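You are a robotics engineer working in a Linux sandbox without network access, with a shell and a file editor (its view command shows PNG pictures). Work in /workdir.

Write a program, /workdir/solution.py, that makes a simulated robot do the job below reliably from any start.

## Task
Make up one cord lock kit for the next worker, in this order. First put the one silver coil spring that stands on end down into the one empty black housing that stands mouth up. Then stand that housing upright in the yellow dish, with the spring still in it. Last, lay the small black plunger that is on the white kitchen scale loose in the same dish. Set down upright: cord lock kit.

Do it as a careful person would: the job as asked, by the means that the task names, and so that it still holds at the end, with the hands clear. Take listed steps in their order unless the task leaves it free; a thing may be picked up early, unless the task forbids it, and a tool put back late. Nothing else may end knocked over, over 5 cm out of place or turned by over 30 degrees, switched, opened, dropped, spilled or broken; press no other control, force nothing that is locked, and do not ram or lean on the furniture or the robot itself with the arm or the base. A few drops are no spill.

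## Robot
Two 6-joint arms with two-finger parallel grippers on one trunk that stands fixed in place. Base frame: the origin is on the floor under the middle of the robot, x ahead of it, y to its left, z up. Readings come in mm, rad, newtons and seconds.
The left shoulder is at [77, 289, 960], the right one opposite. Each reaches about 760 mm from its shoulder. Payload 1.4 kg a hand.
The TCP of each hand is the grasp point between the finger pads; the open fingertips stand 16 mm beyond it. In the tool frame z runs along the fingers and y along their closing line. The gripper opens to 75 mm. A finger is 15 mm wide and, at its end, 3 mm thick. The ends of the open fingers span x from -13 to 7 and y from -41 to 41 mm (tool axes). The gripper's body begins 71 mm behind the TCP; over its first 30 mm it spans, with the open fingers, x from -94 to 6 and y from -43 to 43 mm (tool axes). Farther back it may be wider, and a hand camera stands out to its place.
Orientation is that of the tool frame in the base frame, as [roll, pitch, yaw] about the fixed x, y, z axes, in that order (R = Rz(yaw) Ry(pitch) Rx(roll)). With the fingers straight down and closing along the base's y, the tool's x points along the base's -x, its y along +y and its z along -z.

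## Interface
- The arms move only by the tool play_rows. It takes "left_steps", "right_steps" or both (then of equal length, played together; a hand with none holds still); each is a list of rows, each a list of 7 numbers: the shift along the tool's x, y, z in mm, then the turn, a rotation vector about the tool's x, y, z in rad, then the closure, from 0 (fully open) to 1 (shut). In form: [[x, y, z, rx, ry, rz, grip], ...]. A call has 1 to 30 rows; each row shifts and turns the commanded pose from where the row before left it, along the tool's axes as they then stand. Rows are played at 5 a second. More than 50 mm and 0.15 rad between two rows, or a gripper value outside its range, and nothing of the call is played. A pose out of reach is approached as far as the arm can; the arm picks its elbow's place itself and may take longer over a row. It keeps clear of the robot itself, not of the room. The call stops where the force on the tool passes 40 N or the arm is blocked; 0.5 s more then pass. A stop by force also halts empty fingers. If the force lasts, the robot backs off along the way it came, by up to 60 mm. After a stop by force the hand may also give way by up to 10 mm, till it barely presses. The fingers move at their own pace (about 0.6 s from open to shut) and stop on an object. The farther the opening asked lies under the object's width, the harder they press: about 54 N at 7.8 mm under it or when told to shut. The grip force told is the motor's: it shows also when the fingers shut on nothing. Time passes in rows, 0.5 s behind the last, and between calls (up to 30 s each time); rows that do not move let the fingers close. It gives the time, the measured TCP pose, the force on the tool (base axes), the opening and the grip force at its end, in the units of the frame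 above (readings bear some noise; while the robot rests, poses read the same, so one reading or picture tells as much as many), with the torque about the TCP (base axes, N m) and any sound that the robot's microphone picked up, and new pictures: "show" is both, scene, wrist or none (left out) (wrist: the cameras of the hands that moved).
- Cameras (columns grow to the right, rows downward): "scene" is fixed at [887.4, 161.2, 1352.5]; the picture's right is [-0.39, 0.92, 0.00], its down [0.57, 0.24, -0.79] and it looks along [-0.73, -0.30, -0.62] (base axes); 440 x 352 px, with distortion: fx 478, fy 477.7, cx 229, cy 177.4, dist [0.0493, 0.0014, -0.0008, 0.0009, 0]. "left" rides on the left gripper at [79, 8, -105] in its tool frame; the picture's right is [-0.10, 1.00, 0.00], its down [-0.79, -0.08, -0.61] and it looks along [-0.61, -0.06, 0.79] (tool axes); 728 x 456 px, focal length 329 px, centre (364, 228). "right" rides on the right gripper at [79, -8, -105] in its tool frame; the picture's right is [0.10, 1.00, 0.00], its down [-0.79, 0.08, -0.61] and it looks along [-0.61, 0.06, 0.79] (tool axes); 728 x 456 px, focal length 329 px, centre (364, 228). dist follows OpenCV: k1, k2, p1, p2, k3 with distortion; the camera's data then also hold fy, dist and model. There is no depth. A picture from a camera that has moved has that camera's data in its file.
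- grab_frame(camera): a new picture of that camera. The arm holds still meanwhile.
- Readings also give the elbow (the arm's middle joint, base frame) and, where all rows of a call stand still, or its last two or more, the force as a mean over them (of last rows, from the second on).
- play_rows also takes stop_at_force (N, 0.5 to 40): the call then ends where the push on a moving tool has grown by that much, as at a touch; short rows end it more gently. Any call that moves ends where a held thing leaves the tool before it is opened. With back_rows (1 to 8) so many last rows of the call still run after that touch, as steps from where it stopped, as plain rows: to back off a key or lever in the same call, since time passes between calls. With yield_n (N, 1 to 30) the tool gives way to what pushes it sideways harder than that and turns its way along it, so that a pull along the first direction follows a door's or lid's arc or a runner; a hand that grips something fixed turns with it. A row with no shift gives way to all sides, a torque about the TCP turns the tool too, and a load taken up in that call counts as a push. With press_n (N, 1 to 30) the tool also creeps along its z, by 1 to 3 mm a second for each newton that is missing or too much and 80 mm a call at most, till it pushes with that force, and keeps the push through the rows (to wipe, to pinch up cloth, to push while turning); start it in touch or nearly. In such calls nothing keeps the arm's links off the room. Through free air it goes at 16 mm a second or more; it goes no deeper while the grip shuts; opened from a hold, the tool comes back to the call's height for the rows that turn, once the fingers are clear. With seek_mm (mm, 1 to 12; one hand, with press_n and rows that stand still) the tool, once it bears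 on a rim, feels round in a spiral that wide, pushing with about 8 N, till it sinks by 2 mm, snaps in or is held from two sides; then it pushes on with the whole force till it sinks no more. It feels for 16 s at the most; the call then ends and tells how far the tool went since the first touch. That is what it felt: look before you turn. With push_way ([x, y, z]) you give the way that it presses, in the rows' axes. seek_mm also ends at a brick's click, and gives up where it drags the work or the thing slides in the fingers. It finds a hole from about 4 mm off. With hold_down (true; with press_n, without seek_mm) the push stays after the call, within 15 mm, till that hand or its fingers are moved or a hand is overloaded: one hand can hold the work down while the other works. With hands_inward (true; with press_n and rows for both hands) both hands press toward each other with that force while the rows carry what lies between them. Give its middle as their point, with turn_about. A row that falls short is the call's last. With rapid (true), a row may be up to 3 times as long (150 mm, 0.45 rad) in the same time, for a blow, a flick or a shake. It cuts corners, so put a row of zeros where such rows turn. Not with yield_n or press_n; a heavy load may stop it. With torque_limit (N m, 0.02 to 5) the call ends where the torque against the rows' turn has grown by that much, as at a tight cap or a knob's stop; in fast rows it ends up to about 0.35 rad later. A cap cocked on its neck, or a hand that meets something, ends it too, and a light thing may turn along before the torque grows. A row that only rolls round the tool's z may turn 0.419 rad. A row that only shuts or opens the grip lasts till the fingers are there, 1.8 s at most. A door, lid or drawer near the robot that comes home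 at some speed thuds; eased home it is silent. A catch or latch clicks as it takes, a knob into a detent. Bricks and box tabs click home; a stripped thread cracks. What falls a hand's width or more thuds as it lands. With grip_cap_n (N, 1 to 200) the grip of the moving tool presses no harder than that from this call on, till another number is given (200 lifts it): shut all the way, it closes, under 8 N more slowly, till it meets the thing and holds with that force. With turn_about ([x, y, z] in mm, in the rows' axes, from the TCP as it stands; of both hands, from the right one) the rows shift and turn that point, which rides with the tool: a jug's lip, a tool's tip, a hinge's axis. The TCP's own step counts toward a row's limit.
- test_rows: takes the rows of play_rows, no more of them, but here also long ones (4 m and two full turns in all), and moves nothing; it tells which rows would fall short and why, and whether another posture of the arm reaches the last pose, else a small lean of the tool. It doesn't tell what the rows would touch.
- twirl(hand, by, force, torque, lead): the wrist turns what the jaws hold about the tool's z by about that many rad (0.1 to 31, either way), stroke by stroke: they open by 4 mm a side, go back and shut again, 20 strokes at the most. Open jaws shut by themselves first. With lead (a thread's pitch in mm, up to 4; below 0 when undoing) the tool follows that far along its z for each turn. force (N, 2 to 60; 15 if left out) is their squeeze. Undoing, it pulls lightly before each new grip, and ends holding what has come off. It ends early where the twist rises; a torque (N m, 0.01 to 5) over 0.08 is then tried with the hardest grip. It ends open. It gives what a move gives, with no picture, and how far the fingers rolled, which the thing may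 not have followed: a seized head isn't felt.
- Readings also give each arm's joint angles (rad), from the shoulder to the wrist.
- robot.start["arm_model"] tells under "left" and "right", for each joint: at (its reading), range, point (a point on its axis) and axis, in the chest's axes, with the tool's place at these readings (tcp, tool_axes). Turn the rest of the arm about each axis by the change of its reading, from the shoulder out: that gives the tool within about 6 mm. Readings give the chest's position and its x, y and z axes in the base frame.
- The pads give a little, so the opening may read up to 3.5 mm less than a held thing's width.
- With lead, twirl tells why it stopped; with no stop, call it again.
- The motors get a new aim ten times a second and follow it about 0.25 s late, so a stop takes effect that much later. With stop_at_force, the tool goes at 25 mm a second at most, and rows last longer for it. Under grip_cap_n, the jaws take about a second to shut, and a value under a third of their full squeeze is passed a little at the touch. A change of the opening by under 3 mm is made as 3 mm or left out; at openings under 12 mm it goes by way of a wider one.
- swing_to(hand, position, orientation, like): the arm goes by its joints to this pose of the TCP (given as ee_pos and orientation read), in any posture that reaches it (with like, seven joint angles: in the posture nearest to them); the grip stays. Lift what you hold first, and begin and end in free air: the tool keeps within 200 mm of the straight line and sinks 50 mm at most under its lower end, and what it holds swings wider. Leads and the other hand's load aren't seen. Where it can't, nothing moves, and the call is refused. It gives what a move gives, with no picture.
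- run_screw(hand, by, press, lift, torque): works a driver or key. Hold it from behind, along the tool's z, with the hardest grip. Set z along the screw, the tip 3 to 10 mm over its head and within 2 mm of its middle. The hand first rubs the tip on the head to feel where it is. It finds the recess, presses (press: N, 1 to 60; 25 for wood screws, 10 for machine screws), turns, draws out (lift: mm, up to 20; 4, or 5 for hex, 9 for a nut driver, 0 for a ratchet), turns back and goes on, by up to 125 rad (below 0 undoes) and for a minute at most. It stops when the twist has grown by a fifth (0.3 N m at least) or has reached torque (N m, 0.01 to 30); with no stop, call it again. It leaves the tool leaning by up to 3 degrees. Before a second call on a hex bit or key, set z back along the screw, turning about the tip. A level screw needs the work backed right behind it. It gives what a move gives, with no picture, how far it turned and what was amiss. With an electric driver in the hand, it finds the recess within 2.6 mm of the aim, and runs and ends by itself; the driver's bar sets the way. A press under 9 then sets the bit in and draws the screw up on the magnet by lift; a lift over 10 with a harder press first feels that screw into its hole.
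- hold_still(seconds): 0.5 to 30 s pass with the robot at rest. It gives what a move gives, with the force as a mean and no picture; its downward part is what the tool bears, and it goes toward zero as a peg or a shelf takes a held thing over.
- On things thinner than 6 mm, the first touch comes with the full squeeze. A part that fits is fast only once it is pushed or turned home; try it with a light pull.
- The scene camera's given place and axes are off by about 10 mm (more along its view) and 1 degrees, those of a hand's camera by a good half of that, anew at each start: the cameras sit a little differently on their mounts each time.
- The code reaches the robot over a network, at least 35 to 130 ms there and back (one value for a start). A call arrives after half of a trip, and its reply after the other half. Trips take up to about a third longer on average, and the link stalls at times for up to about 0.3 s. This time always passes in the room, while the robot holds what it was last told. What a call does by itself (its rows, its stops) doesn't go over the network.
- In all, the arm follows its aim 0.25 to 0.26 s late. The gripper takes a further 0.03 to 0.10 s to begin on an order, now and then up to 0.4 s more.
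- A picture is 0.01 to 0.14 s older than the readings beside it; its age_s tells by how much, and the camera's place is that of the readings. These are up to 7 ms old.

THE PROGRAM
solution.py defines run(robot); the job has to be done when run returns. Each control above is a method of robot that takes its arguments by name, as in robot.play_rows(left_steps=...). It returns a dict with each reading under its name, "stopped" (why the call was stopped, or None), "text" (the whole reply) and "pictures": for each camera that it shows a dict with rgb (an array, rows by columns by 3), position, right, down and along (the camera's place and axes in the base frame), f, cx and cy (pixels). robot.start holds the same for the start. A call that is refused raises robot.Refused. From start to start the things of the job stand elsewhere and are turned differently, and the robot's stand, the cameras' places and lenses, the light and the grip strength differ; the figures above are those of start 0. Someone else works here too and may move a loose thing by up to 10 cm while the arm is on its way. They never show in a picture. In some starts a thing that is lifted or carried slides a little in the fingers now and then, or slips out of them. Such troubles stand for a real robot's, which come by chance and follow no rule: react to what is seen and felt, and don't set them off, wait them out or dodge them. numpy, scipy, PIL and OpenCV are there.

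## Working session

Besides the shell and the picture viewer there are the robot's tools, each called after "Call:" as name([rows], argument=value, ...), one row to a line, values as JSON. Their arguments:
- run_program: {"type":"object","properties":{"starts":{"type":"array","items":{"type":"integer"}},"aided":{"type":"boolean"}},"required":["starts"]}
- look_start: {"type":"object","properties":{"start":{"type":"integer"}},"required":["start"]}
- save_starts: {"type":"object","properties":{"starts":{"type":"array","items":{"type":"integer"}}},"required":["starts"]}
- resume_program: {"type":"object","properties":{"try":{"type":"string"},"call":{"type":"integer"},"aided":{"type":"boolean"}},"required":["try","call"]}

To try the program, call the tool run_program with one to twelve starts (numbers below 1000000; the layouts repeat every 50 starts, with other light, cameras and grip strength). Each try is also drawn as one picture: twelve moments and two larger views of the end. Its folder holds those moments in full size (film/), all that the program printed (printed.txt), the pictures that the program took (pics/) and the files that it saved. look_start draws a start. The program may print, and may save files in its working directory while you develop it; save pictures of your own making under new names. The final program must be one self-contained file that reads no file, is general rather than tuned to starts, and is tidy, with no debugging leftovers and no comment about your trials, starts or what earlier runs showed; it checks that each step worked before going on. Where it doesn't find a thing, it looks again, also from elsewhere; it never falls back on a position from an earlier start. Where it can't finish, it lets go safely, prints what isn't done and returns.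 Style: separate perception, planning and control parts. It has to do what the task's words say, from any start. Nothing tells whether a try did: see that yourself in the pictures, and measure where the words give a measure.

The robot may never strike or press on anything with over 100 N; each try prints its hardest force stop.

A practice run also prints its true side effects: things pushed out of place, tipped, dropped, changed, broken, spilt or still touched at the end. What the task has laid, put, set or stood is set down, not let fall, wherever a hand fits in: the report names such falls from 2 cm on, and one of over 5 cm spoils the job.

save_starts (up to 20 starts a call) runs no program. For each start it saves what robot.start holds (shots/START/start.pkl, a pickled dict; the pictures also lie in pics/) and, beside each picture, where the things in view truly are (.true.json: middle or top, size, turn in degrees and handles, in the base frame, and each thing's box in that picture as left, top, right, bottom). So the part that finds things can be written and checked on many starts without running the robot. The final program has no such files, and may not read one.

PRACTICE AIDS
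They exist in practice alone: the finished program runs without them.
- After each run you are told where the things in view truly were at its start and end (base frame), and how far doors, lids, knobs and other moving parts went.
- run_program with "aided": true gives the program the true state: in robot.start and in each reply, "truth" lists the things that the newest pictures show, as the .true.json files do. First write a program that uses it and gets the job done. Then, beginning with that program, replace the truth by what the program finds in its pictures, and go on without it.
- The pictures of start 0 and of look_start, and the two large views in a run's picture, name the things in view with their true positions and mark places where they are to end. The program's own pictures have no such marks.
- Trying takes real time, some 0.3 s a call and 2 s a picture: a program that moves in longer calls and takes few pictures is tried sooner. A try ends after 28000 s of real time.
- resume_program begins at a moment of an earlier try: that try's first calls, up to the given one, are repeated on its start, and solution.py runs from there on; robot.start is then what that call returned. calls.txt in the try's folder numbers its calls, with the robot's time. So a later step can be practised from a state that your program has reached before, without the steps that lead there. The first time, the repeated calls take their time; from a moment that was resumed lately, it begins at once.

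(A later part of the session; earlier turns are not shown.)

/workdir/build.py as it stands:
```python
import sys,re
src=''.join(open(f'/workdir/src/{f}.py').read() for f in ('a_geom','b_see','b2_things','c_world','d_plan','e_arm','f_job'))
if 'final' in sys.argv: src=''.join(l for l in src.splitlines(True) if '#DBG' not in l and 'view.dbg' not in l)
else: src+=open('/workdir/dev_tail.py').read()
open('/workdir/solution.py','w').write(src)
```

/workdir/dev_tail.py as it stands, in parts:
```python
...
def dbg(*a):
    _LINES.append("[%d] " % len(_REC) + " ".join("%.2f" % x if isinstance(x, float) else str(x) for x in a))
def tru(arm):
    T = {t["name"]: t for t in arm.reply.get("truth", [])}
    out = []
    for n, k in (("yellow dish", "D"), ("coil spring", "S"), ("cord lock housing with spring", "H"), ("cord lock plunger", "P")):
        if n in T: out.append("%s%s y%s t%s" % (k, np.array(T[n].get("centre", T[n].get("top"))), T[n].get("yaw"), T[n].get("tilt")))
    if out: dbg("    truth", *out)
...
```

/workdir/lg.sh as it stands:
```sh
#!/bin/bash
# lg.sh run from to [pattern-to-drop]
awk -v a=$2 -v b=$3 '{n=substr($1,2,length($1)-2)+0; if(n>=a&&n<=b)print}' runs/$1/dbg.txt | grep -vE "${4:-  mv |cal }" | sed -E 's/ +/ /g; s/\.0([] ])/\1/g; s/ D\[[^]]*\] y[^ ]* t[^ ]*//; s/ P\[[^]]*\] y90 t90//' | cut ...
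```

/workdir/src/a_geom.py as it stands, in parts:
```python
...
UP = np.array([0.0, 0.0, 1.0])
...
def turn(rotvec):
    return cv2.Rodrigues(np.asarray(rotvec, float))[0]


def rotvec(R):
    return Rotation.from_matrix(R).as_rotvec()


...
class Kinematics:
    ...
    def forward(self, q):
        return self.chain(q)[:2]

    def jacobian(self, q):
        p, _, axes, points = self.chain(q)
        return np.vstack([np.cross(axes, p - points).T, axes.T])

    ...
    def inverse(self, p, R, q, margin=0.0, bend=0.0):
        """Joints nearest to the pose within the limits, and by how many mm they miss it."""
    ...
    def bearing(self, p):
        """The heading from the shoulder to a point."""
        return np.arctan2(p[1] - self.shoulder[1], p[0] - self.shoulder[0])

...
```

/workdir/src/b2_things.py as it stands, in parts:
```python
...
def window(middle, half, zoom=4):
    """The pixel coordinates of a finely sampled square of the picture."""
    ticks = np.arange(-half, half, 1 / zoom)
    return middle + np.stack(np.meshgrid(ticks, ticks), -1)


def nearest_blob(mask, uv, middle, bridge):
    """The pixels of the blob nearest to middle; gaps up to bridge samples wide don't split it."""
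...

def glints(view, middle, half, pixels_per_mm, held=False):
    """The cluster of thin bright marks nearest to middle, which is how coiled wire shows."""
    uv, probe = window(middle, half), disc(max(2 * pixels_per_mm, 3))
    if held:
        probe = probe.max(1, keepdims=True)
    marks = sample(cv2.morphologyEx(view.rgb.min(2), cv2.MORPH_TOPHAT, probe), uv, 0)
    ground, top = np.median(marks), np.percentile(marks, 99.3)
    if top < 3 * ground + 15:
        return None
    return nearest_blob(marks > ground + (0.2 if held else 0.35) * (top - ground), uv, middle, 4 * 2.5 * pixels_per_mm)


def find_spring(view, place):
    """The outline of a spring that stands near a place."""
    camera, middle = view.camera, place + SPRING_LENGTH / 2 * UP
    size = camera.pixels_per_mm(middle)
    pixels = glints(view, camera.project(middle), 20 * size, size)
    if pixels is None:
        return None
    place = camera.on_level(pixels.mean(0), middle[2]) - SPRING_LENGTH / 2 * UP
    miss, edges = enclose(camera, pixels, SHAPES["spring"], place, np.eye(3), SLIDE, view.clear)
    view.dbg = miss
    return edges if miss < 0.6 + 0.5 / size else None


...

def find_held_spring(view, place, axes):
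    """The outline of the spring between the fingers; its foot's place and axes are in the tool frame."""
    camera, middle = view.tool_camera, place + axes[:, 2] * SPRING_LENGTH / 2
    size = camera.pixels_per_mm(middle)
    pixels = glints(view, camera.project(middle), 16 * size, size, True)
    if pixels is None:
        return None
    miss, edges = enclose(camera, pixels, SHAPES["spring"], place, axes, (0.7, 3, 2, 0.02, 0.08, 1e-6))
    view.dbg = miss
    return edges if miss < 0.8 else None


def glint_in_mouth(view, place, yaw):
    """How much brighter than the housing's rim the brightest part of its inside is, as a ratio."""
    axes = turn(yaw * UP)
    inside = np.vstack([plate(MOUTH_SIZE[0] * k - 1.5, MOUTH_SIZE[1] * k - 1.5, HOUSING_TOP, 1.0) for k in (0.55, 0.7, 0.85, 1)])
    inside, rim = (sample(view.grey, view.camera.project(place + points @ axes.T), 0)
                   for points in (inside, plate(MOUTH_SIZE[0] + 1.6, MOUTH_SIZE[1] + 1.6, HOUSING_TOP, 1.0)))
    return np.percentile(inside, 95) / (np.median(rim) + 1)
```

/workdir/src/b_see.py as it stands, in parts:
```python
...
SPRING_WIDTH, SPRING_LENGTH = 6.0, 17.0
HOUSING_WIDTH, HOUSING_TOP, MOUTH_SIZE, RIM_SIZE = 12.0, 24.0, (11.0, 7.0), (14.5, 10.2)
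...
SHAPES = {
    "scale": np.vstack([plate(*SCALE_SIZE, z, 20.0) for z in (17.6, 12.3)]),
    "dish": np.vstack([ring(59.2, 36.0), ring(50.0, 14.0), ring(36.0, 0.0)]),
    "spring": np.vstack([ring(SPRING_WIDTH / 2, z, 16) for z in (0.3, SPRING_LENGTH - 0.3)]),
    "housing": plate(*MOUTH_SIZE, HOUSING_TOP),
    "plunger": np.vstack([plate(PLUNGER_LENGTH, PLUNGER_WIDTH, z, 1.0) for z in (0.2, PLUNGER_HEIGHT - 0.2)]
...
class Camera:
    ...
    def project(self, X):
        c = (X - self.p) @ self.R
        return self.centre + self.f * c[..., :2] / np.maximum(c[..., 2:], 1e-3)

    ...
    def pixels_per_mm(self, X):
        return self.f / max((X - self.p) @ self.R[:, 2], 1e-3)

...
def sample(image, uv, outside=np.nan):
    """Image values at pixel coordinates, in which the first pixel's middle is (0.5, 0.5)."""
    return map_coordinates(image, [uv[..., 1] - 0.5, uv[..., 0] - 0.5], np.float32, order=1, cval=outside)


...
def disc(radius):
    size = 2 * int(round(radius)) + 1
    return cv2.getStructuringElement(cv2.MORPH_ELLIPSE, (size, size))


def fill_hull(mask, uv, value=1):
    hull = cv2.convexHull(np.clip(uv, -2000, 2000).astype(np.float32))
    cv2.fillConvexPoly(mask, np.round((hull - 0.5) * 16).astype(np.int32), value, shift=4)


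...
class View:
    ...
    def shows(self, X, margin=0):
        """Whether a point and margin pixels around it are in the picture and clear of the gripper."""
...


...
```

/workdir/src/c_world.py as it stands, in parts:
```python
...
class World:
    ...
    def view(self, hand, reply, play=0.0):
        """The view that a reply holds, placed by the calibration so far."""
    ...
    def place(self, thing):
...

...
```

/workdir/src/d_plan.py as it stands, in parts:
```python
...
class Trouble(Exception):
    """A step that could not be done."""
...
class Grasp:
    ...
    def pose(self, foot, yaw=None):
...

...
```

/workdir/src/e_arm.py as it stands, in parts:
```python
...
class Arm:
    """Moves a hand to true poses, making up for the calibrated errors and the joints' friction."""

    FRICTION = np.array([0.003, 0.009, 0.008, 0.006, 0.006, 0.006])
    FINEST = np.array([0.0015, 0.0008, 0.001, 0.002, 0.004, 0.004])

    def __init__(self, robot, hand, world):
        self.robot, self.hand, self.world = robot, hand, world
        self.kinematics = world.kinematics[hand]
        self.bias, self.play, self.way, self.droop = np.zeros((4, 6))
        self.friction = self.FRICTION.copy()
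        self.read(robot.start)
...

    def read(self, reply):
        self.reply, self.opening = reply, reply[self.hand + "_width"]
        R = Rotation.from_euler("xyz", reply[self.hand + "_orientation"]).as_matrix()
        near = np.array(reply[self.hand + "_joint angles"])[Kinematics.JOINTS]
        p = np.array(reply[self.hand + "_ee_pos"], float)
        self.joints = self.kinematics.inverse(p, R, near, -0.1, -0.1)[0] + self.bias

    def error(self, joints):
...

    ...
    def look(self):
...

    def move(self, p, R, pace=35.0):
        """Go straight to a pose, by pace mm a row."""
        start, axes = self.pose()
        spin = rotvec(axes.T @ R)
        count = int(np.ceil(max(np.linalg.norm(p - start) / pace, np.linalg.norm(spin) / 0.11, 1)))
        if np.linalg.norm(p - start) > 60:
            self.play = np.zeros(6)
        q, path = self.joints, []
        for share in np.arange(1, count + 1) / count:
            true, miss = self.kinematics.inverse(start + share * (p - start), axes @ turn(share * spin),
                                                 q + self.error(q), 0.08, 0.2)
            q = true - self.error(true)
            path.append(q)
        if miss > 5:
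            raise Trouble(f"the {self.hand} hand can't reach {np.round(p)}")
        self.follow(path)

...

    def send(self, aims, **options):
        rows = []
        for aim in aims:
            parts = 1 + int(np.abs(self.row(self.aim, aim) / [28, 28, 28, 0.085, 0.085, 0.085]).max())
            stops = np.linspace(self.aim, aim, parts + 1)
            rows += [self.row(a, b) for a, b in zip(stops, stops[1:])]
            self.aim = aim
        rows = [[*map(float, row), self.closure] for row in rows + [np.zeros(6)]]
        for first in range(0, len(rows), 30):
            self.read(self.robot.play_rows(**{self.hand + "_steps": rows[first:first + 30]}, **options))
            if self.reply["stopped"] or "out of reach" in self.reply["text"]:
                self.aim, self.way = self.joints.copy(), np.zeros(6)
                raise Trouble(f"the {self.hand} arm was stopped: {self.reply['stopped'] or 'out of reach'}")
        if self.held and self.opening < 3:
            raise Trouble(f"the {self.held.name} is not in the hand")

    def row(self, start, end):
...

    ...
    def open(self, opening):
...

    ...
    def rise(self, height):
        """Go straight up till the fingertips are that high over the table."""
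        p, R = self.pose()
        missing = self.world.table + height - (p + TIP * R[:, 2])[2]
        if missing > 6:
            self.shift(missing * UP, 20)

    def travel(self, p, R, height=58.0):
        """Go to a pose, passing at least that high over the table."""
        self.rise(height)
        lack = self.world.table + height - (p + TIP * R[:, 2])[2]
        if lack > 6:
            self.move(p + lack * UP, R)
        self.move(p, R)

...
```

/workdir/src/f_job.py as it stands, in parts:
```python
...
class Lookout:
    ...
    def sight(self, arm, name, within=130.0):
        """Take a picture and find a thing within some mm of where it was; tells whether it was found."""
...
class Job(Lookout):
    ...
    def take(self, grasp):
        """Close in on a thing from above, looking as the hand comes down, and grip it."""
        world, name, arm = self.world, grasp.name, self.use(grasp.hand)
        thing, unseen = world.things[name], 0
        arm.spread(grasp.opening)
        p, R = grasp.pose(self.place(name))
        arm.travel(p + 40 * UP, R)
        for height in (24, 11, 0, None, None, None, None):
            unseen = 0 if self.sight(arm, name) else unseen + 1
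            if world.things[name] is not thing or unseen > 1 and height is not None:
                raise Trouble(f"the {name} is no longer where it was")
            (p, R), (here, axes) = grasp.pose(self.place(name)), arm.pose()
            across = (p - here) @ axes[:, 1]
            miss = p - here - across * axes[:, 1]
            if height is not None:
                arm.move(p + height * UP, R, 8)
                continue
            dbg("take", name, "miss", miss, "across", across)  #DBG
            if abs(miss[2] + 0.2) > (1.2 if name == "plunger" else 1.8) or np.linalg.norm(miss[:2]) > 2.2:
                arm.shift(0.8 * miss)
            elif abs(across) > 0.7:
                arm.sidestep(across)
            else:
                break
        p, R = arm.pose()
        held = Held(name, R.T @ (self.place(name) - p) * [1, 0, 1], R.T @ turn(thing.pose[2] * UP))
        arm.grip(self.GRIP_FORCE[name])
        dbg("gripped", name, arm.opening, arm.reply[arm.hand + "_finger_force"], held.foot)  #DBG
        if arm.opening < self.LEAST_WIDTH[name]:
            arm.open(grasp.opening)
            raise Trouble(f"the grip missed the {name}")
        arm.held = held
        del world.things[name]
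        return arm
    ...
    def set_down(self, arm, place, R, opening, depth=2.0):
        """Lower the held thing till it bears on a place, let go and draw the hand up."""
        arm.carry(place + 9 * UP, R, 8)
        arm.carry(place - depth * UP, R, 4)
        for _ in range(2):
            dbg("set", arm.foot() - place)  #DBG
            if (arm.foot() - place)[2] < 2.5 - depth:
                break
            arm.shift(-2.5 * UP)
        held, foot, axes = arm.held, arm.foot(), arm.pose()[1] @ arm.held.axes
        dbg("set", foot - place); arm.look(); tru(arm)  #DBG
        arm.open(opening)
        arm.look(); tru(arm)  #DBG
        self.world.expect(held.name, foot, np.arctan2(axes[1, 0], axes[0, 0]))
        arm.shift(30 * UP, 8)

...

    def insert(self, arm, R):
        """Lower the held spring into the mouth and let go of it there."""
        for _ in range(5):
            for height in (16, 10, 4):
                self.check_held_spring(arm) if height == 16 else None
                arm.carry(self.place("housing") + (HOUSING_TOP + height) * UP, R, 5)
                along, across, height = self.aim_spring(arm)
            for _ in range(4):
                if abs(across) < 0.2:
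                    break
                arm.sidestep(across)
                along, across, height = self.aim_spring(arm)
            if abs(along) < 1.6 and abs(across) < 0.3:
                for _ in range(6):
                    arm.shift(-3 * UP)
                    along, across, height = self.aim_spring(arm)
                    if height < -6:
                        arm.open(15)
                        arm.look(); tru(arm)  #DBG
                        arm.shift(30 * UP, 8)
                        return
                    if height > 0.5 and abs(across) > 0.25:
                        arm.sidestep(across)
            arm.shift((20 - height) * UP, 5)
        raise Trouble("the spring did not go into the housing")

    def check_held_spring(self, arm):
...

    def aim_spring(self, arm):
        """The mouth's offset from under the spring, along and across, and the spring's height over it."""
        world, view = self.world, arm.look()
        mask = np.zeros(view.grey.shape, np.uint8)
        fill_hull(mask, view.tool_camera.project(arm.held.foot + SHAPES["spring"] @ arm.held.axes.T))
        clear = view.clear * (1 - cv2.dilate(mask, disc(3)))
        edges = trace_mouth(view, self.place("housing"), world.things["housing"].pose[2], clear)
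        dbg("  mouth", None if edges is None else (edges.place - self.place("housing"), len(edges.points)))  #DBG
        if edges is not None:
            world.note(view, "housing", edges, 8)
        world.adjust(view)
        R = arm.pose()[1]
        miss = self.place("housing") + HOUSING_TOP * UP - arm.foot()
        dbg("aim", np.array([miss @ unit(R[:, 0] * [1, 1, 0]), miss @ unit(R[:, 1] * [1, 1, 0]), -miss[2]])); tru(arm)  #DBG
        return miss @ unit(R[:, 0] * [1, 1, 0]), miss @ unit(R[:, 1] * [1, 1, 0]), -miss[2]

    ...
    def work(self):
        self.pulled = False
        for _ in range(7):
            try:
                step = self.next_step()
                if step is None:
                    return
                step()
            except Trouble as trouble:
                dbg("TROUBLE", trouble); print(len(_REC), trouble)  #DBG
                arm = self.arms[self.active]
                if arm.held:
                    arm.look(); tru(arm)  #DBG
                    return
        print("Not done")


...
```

```bash
cd /workdir && cat > ed.py <<'EOF'
def sub(f,a,b,n=1):
    f='/workdir/src/'+f+'.py';s=open(f).read(); assert a in s,(f,a); open(f,'w').write(s.replace(a,b,n))
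def cut(f,a,b,new):
    f='/workdir/src/'+f+'.py';s=open(f).read(); i=s.index(a); j=s.index(b,i+1) if b else len(s); open(f,'w').write(s[:i]+new+s[j:])
EOF
python - <<'EOF'
from ed import *
f='e_arm'
cut(f,'    FRICTION =','    def read','''    FRICTION = np.array([0.003, 0.012, 0.007, 0.005, 0.005, 0.005])
    FINEST = np.array([0.0015, 0.0008, 0.001, 0.002, 0.004, 0.004])
    SHAKE = np.outer(np.linspace(1.6, 0.3, 16) * (-1) ** np.arange(16), [0.005, 0.018, -0.018, 0.01, 0.008, 0.008])
    ALL, IN_PLANE, LAST = np.array([[1, 1, 1, 1, 1, 1], [0, 1, 1, 1, 0, 0], [0, 0, 0, 0, 0, 1]], bool)

    def __init__(self, robot, hand, world):
        self.robot, self.hand, self.world = robot, hand, world
        self.kinematics = world.kinematics[hand]
        self.bias, self.play, self.way, self.droop = np.zeros((4, 6))
        self.read(robot.start)
        self.aim = self.joints.copy()
        self.closure, self.held = 0.0, None

''')
cut(f,'    def move(','    def send(','''    def move(self, p, R, pace=35.0, settle=None, tolerance=5.0):
        """Go straight to a pose, by pace mm a row; with settle, precisely and by those joints alone."""
        start, axes = self.pose()
        spin = rotvec(axes.T @ R)
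        count = int(np.ceil(max(np.linalg.norm(p - start) / pace, np.linalg.norm(spin) / 0.11, 1)))
        if np.linalg.norm(p - start) > 60:
            self.play = np.zeros(6)
        q, path = self.joints, []
        for share in np.arange(1, count + 1) / count:
            true, miss = self.kinematics.inverse(start + share * (p - start), axes @ turn(share * spin),
                                                 q + self.error(q), 0.08, 0.2)
            q = true - self.error(true)
            path.append(q)
        if miss > tolerance:
            raise Trouble(f"the {self.hand} hand can't reach {np.round(p)}")
        if settle is None:
            self.follow(path)
        else:
            self.settle(path, settle)
        dbg("  mv", self.hand[0], len(path), settle is not None, "lag", (self.aim - self.joints) * 1e3, "miss", (self.pose()[0] - p) @ turn(self.kinematics.bearing(p) * UP))  #DBG

    def shift(self, by, pace=35.0, settle=None, tolerance=5.0):
        p, R = self.pose()
        self.move(p + by, R, pace, settle, tolerance)

    def carry(self, place, R, pace, settle=None):
        """Take the held thing's foot to a place."""
        self.move(place - R @ self.held.foot, R, pace, settle)

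    def sidestep(self, by):
        """Move the fingertips along their closing line with the last joint alone, which is the finest."""
        lever = self.kinematics.jacobian(self.joints)[:3, 5] @ self.kinematics.forward(self.joints)[1][:, 1]
        self.settle([self.joints + self.LAST * by / lever], self.LAST)

    def follow(self, path):
        """Play a path of joint readings. Each joint's aim leads it by its friction."""
        before, way, last, aims = self.joints, self.way, self.joints, []
        short = np.abs(path[-1] - before).max() < 0.2
        for q in path:
            moves = np.abs(q - last) > self.FINEST
            way, last = np.where(moves, np.sign(q - last), way), np.where(moves, q, last)
            aims.append(last + np.where(short & (way == self.way), self.aim - before, self.droop + way * self.FRICTION))
        self.send(aims)
        self.way = way
        if not short:
            self.droop = self.droop + 0.3 * (self.aim - self.joints - way * self.FRICTION - self.droop)

    def settle(self, path, joints):
        """Play a path with a dying tremor, which leaves the joints in the middle of their friction's dead band."""
        aims = np.array(path + path[-1:] * max(len(self.SHAKE) - len(path), 11)) + self.droop
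        aims[-len(self.SHAKE):] += self.SHAKE
        self.send(np.where(joints, np.vstack([aims, path[-1] + self.droop]), self.aim))
        self.way = np.where(joints, 0.0, self.way)
        self.droop = self.droop + 0.65 * joints * (self.aim - self.joints - self.droop)

''')
sub(f,'/ [28, 28, 28, 0.085, 0.085, 0.085]).max())','/ [49, 49, 49, 0.14, 0.14, 0.14]).max())')
sub(f,'parts = 1 + int(np.abs(self.row(self.aim, aim) / [49, 49, 49, 0.14, 0.14, 0.14]).max())','parts = 1 + int((np.linalg.norm(self.row(self.aim, aim).reshape(2, 3), axis=1) / [46, 0.14]).max())')
sub(f,'self.shift(missing * UP, 20)','self.shift(missing * UP, 20, tolerance=np.inf)')
sub(f,'self.move(p + lack * UP, R)','self.move(p + lack * UP, R, tolerance=np.inf)')

f='b2_things'
cut(f,'def glints(','def find_spring','''def glints(view, middle, half, pixels_per_mm, held=False):
    """The cluster of thin bright marks nearest to middle, which is how coiled wire shows."""
    uv, probe, white = window(middle, half), disc(max(2 * pixels_per_mm, 3)), view.rgb.min(2)
    marks = sample(cv2.morphologyEx(white, cv2.MORPH_TOPHAT, probe.max(1, keepdims=True) if held else probe), uv, 0)
    ground, top = np.median(marks), np.percentile(marks, 99.3)
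    if top < 3 * ground + 15:
        return None
    marked = marks > ground + 0.35 * (top - ground)
    if held:
        marked &= sample(white, uv, 0) > 0.6 * np.percentile(sample(white, uv, 0)[marked], 90)
    return nearest_blob(marked, uv, middle, 4 * 2.5 * pixels_per_mm)


''')
cut(f,'def find_held_spring','def glint_in_mouth','''def spring_slide(view, foot, axes):
    """How far along the fingers the held spring's foot shows from where it should be, in mm, or None."""
    camera, middle = view.tool_camera, foot + axes[:, 2] * SPRING_LENGTH / 3
    size = camera.pixels_per_mm(middle)
    pixels = glints(view, camera.project(middle), 12 * size, size, True)
    if pixels is None:
        return None
    way = camera.project(foot + [0, 0, 0.5]) - camera.project(foot - [0, 0, 0.5])
    expected = (camera.project(foot + SHAPES["spring"] @ axes.T) @ way).max()
    return ((pixels @ way).max() - expected) / (way @ way)


''')
f='f_job'
cut(f,'        for height in (24, 11, 0, None','        p, R = arm.pose()\n        held','''        for height in (22, 9, 0, None, None, None):
            unseen = 0 if self.sight(arm, name) else unseen + 1
            if world.things[name] is not thing or unseen > 1 and height is not None:
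                raise Trouble(f"the {name} is no longer where it was")
            p, R = grasp.pose(self.place(name))
            p = p + (2.0 * UP if name == "plunger" else 0)
            miss = p - arm.pose()[0]
            if height is None: dbg("take", name, "miss", miss @ turn(grasp.yaw * UP))  #DBG
            if height is None and (np.abs(miss @ turn(grasp.yaw * UP)) < [1.5, 0.8, 1.5]).all():
                break
            arm.move(p + (height or 0) * UP, R, 4, arm.ALL)
        if name == "plunger":
            arm.shift((miss[2] - 2.5) * UP, 1, arm.IN_PLANE)
            self.sight(arm, name)
            dbg("take", name, "miss", grasp.pose(self.place(name))[0] - arm.pose()[0])  #DBG
''')
cut(f,'    def insert(','    def aim_spring','''    def insert(self, arm, R):
        """Lower the held spring into the mouth and let go of it there."""
        for _ in range(4):
            for height in (12, 5, 5, 5, 5):
                arm.carry(self.place("housing") + (HOUSING_TOP + height) * UP, R, 4, arm.ALL)
                along, across, height = self.aim_spring(arm)
                if height < 7 and abs(along) < 1.0 and abs(across) < 1.2:
                    break
            for _ in range(3):
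                if abs(across) > 0.15:
                    arm.sidestep(across)
                    along, across, height = self.aim_spring(arm)
            for depth in (3.0, 8.0, 9.0):
                arm.shift(-(height + depth) * UP, 1.2, arm.IN_PLANE)
                along, across, height = self.aim_spring(arm)
                if height < -6:
                    arm.open(15)
                    arm.look(); tru(arm)  #DBG
                    arm.shift(30 * UP, 8)
                    return
                if height > -1:
                    break
            arm.shift((12 - height) * UP, 3)
        raise Trouble("the spring did not go into the housing")

''')
sub(f,'''        mask = np.zeros(view.grey.shape, np.uint8)
        fill_hull(mask, view.tool_camera.project(arm.held''','''        slide = spring_slide(view, arm.held.foot, arm.held.axes)
        dbg("  slide", slide)  #DBG
        mask = np.zeros(view.grey.shape, np.uint8)
        fill_hull(mask, view.tool_camera.project(arm.held''')
sub(f,'''        arm.carry(place + 9 * UP, R, 8)
        arm.carry(place - depth''','''        arm.carry(place + 7 * UP, R, 6, arm.ALL)
        arm.carry(place - depth''')
sub(f,'''        arm.carry(place + 9 * UP, R, 8)
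        self.set_down''','''        arm.carry(place + 9 * UP, R, 8)
        self.set_down''')
sub(f,'for _ in range(7):','for _ in range(5):')
sub(f,'''                arm = self.arms[self.active]
                if arm.held:
                    arm.look(); tru(arm)  #DBG
                    return''','''                arm = self.arms[self.active]
                arm.look(); tru(arm)  #DBG
                if arm.held or "not found" in str(trouble):
                    return''')
EOF
python build.py; python -c "import solution"; ./lg.sh 009_start18 40 140 '  mv |cal |mouth|see ' | head -60
```

```text
[41] take housing miss [-0.1 -0.7 -0.3] across 0.87
[43] take housing miss [0.1 0.3 2.6] across -0.77
[45] take housing miss [0.2 1.2 0.8] across 0.19
[46] gripped housing 11.50 9.50 [-1.4 0 24.2]
[50] set [1.6 0.7 0.6]
[51] set [1.4 1.7 0.8]
[52] set [1.5 1.4 0.5]
[53] truth S[ 368 -137 758] y21 t0 H[386 -37 762] y-143 t1 P[630 459 753] y169 t90
[55] truth S[ 368 -137 758] y21 t0 H[387 -36 762] y-143 t0 P[630 459 753] y169 t90
[63] SPRING right [0 0.4]
[72] take spring miss [-0.4 -0.2 -0.4] across 1.68
[74] take spring miss [0.2 0.1 0.3] across 0.09
[75] gripped spring 5.00 13.40 [ 0.4 0 26.2]
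[77] truth S[ 368 -138 804] y21 t0 H[387 -36 762] y-143 t0 P[630 459 753] y169 t90
[80] held [ 0.4 0 26.2] (array([ 0.4, -0.4, 25.1]), array([3.4, 3.2, 0]))
[82] aim [ 1.1 0.9 16.9]
[82] truth S[389 -36 798] y35 t1 H[387 -36 762] y-143 t0 P[630 459 753] y169 t90
[84] aim [ 1.3 0.7 11.7]
[84] truth S[389 -36 793] y35 t0 H[387 -36 762] y-143 t0 P[630 459 753] y169 t90
[86] aim [-1.4 0.4 2.9]
[86] truth S[386 -37 784] y35 t1 H[387 -36 762] y-143 t0 P[630 459 753] y169 t90
[88] aim [-3.7 0.1 1.1]
[88] truth S[385 -38 782] y35 t1 H[386 -36 762] y-143 t0 P[630 459 753] y169 t90
[90] held [ 0.4 -0 25.1] None
[92] aim [ 0.8 -0.6 18.1]
[92] truth S[387 -35 799] y35 t0 H[386 -36 762] y-143 t0 P[630 459 753] y169 t90
[94] aim [-2.2 0.8 7.9]
[94] truth S[386 -36 790] y35 t1 H[386 -36 762] y-143 t0 P[630 459 753] y169 t90
[96] aim [ 1.6 -0.6 4.4]
[96] truth S[388 -34 786] y35 t0 H[386 -36 762] y-143 t0 P[630 459 753] y169 t90
[98] aim [-0 -0.2 1.9]
[98] truth S[387 -36 783] y36 t0 H[386 -36 762] y-143 t0 P[630 459 753] y169 t90
[100] aim [-0 -0.2 1.8]
[100] truth S[387 -36 783] y36 t0 H[386 -36 762] y-143 t0 P[630 459 753] y169 t90
[102] aim [-0.3 -0.2 0.8]
[102] truth S[387 -36 782] y36 t0 H[386 -36 762] y-143 t0 P[630 459 753] y169 t90
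[104] aim [ 1.4 -0 -1.8]
[104] truth S[388 -35 779] y36 t0 H[386 -36 762] y-143 t0 P[630 459 753] y169 t90
[106] aim [ 1.7 -0.1 -4.4]
[106] truth S[388 -35 777] y36 t0 H[386 -36 762] y-143 t0 P[630 459 753] y169 t90
[108] aim [ 1.7 0.1 -7.1]
[108] truth S[388 -35 774] y36 t0 H[387 -36 762] y-143 t1 P[630 459 753] y169 t90
[110] truth S[385 -37 772] y36 t26 H[386 -36 762] y-143 t0 P[630 459 753] y169 t90
```

Call:
run_program(starts=[0,18,9], aided=true)

```text
start 0: the program ran to its end; ended at 391 s after 284 calls; force stops 0; side effects: bottle tipped; bottle was pushed out of place; white dish was pushed out of place; picture: runs/012_start0/film.png
truly, at the start (base frame, mm): coil spring middle [368.0, -2.0, 758.0], turned -159.0 degrees; housing pocket top [412.0, -138.0, 752.0], turned 159.0 degrees; cord lock housing with spring middle [412.0, -138.0, 762.0], turned 159.0 degrees; yellow dish top [511.0, -135.0, 757.0], turned -19.0 degrees; cord lock plunger middle [416.0, 92.0, 771.0], turned 90.0 degrees; kitchen scale middle [450.0, 122.0, 759.0], turned 90.0 degrees; kitchen scale tare button middle [536.0, 177.0, 769.0], slid to -0.0 (shut 0.0, open 2.0); yellow parts dish middle [511.0, -135.0, 769.0], turned -19.0 degrees; green drinking bottle middle [650.0, 272.0, 849.0], turned 90.0 degrees; hand brush middle [750.0, -168.0, 789.0], turned 180.0 degrees
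truly, at the end (base frame, mm): housing pocket top [412.0, -138.0, 752.0], turned -155.0 degrees; cord lock housing with spring middle [412.0, -138.0, 762.0], turned -155.0 degrees; yellow dish top [511.0, -135.0, 757.0], turned -19.0 degrees; cord lock plunger middle [416.0, 92.0, 771.0], turned 90.0 degrees; kitchen scale middle [450.0, 122.0, 759.0], turned 90.0 degrees; yellow parts dish middle [511.0, -135.0, 769.0], turned -19.0 degrees; kitchen scale tare button middle [536.0, 177.0, 769.0], slid to -0.0 (shut 0.0, open 2.0)
truly, parts that move: kitchen scale tare button slides from 0 (shut) to 2 (open) mm: -0 at the start, -0 to -0 on the way, -0 at the end; cord lock button slides from 0 (shut) to 4 (open) mm: -0 at the start, -0 to -0 on the way, -0 at the end
281 the spring was not found

start 18: the program ran to its end; ended at 711 s after 508 calls; force stops 2, the hardest at 40 N; side effects: bottle tipped; bottle was pushed out of place; bottle/cap was dropped, not set down; picture: runs/012_start18/film.png
truly, at the start (base frame, mm): coil spring middle [368.0, -137.0, 758.0], turned 21.0 degrees; housing pocket top [385.0, -39.0, 752.0], turned -98.0 degrees; cord lock housing with spring middle [385.0, -39.0, 762.0], turned -98.0 degrees; yellow dish top [576.0, -37.0, 757.0], turned 8.0 degrees; cord lock plunger middle [366.0, 127.0, 771.0], turned 90.0 degrees; kitchen scale middle [400.0, 157.0, 759.0], turned 90.0 degrees; kitchen scale tare button middle [486.0, 212.0, 769.0], slid to -0.0 (shut 0.0, open 2.0); bottle cap middle [600.0, 307.0, 940.0], turned 90.0 degrees; yellow parts dish middle [576.0, -37.0, 769.0], turned 8.0 degrees; green drinking bottle middle [600.0, 307.0, 849.0], turned 90.0 degrees; hand brush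 middle [700.0, -133.0, 789.0], turned 180.0 degrees
truly, at the end (base frame, mm): housing pocket top [387.0, -39.0, 752.0], turned -143.0 degrees; cord lock housing with spring middle [387.0, -39.0, 762.0], turned -143.0 degrees; yellow dish top [576.0, -37.0, 757.0], turned 8.0 degrees; cord lock plunger middle [366.0, 127.0, 771.0], turned 90.0 degrees; kitchen scale middle [400.0, 157.0, 759.0], turned 90.0 degrees; kitchen scale tare button middle [486.0, 212.0, 769.0], slid to -0.0 (shut 0.0, open 2.0); cord lock housing middle [615.0, 477.0, 756.0], turned 79.0 degrees; cord lock plunger middle [606.0, 505.0, 753.0], turned 119.0 degrees; cord lock plunger middle [608.0, 526.0, 755.0], turned 146.0 degrees; green drinking bottle middle [592.0, 173.0, 785.0], turned -178.0 degrees; cord lock plunger middle [624.0, 501.0, 759.0], turned -11.0 degrees; cord lock plunger middle [630.0, 459.0, 753.0], turned 169.0 degrees; cord lock plunger middle [624.0, 501.0, 753.0], turned -74.0 degrees; cord lock housing middle [640.0, 440.0, 756.0], turned 119.0 degrees; cord lock plunger middle [639.0, 489.0, 759.0], turned -151.0 degrees; cord lock plunger middle [627.0, 517.0, 753.0], turned -99.0 degrees
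truly, parts that move: kitchen scale tare button slides from 0 (shut) to 2 (open) mm: -0 at the start, -0 to -0 on the way, -0 at the end; cord lock button slides from 0 (shut) to 4 (open) mm: -0 at the start, -0 to -0 on the way, -0 at the end
254 the left arm was stopped: stopped in row 4 (left hand): the force on the tool passed its limit at 40 N (the readings are from after the stop); the commanded pose is now the measured one
317 the left arm was stopped: stopped in row 4 (left hand): the force on the tool passed its limit at 40 N (the readings are from after the stop); the commanded pose is now the measured one
506 the spring was not found

start 9: the program ran to its end; ended at 233 s after 180 calls; force stops 0; side effects: none; picture: runs/012_start9/film.png
truly, at the start (base frame, mm): coil spring middle [385.0, -95.0, 758.0], turned -89.0 degrees; housing pocket top [455.0, -111.0, 752.0], turned 145.0 degrees; cord lock housing with spring middle [455.0, -111.0, 762.0], turned 145.0 degrees; yellow dish top [725.0, -35.0, 757.0], turned 9.0 degrees; cord lock plunger middle [537.0, 120.0, 771.0], turned 90.0 degrees; kitchen scale middle [571.0, 150.0, 759.0], turned 90.0 degrees
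truly, at the end (base frame, mm): coil spring middle [457.0, -108.0, 761.0], turned -96.0 degrees; housing pocket top [456.0, -109.0, 752.0], turned -155.0 degrees; cord lock housing with spring middle [456.0, -109.0, 762.0], turned -155.0 degrees; yellow dish top [725.0, -35.0, 757.0], turned 9.0 degrees; cord lock plunger middle [537.0, 120.0, 771.0], turned 90.0 degrees; kitchen scale middle [571.0, 150.0, 759.0], turned 90.0 degrees
truly, parts that move: kitchen scale tare button slides from 0 (shut) to 2 (open) mm: -0 at the start, -0 to -0 on the way, -0 at the end
100 the housing is out of reach
134 the spring is no longer where it was
167 the right arm was stopped: out of reach
177 the right arm was stopped: out of reach
Not done
```

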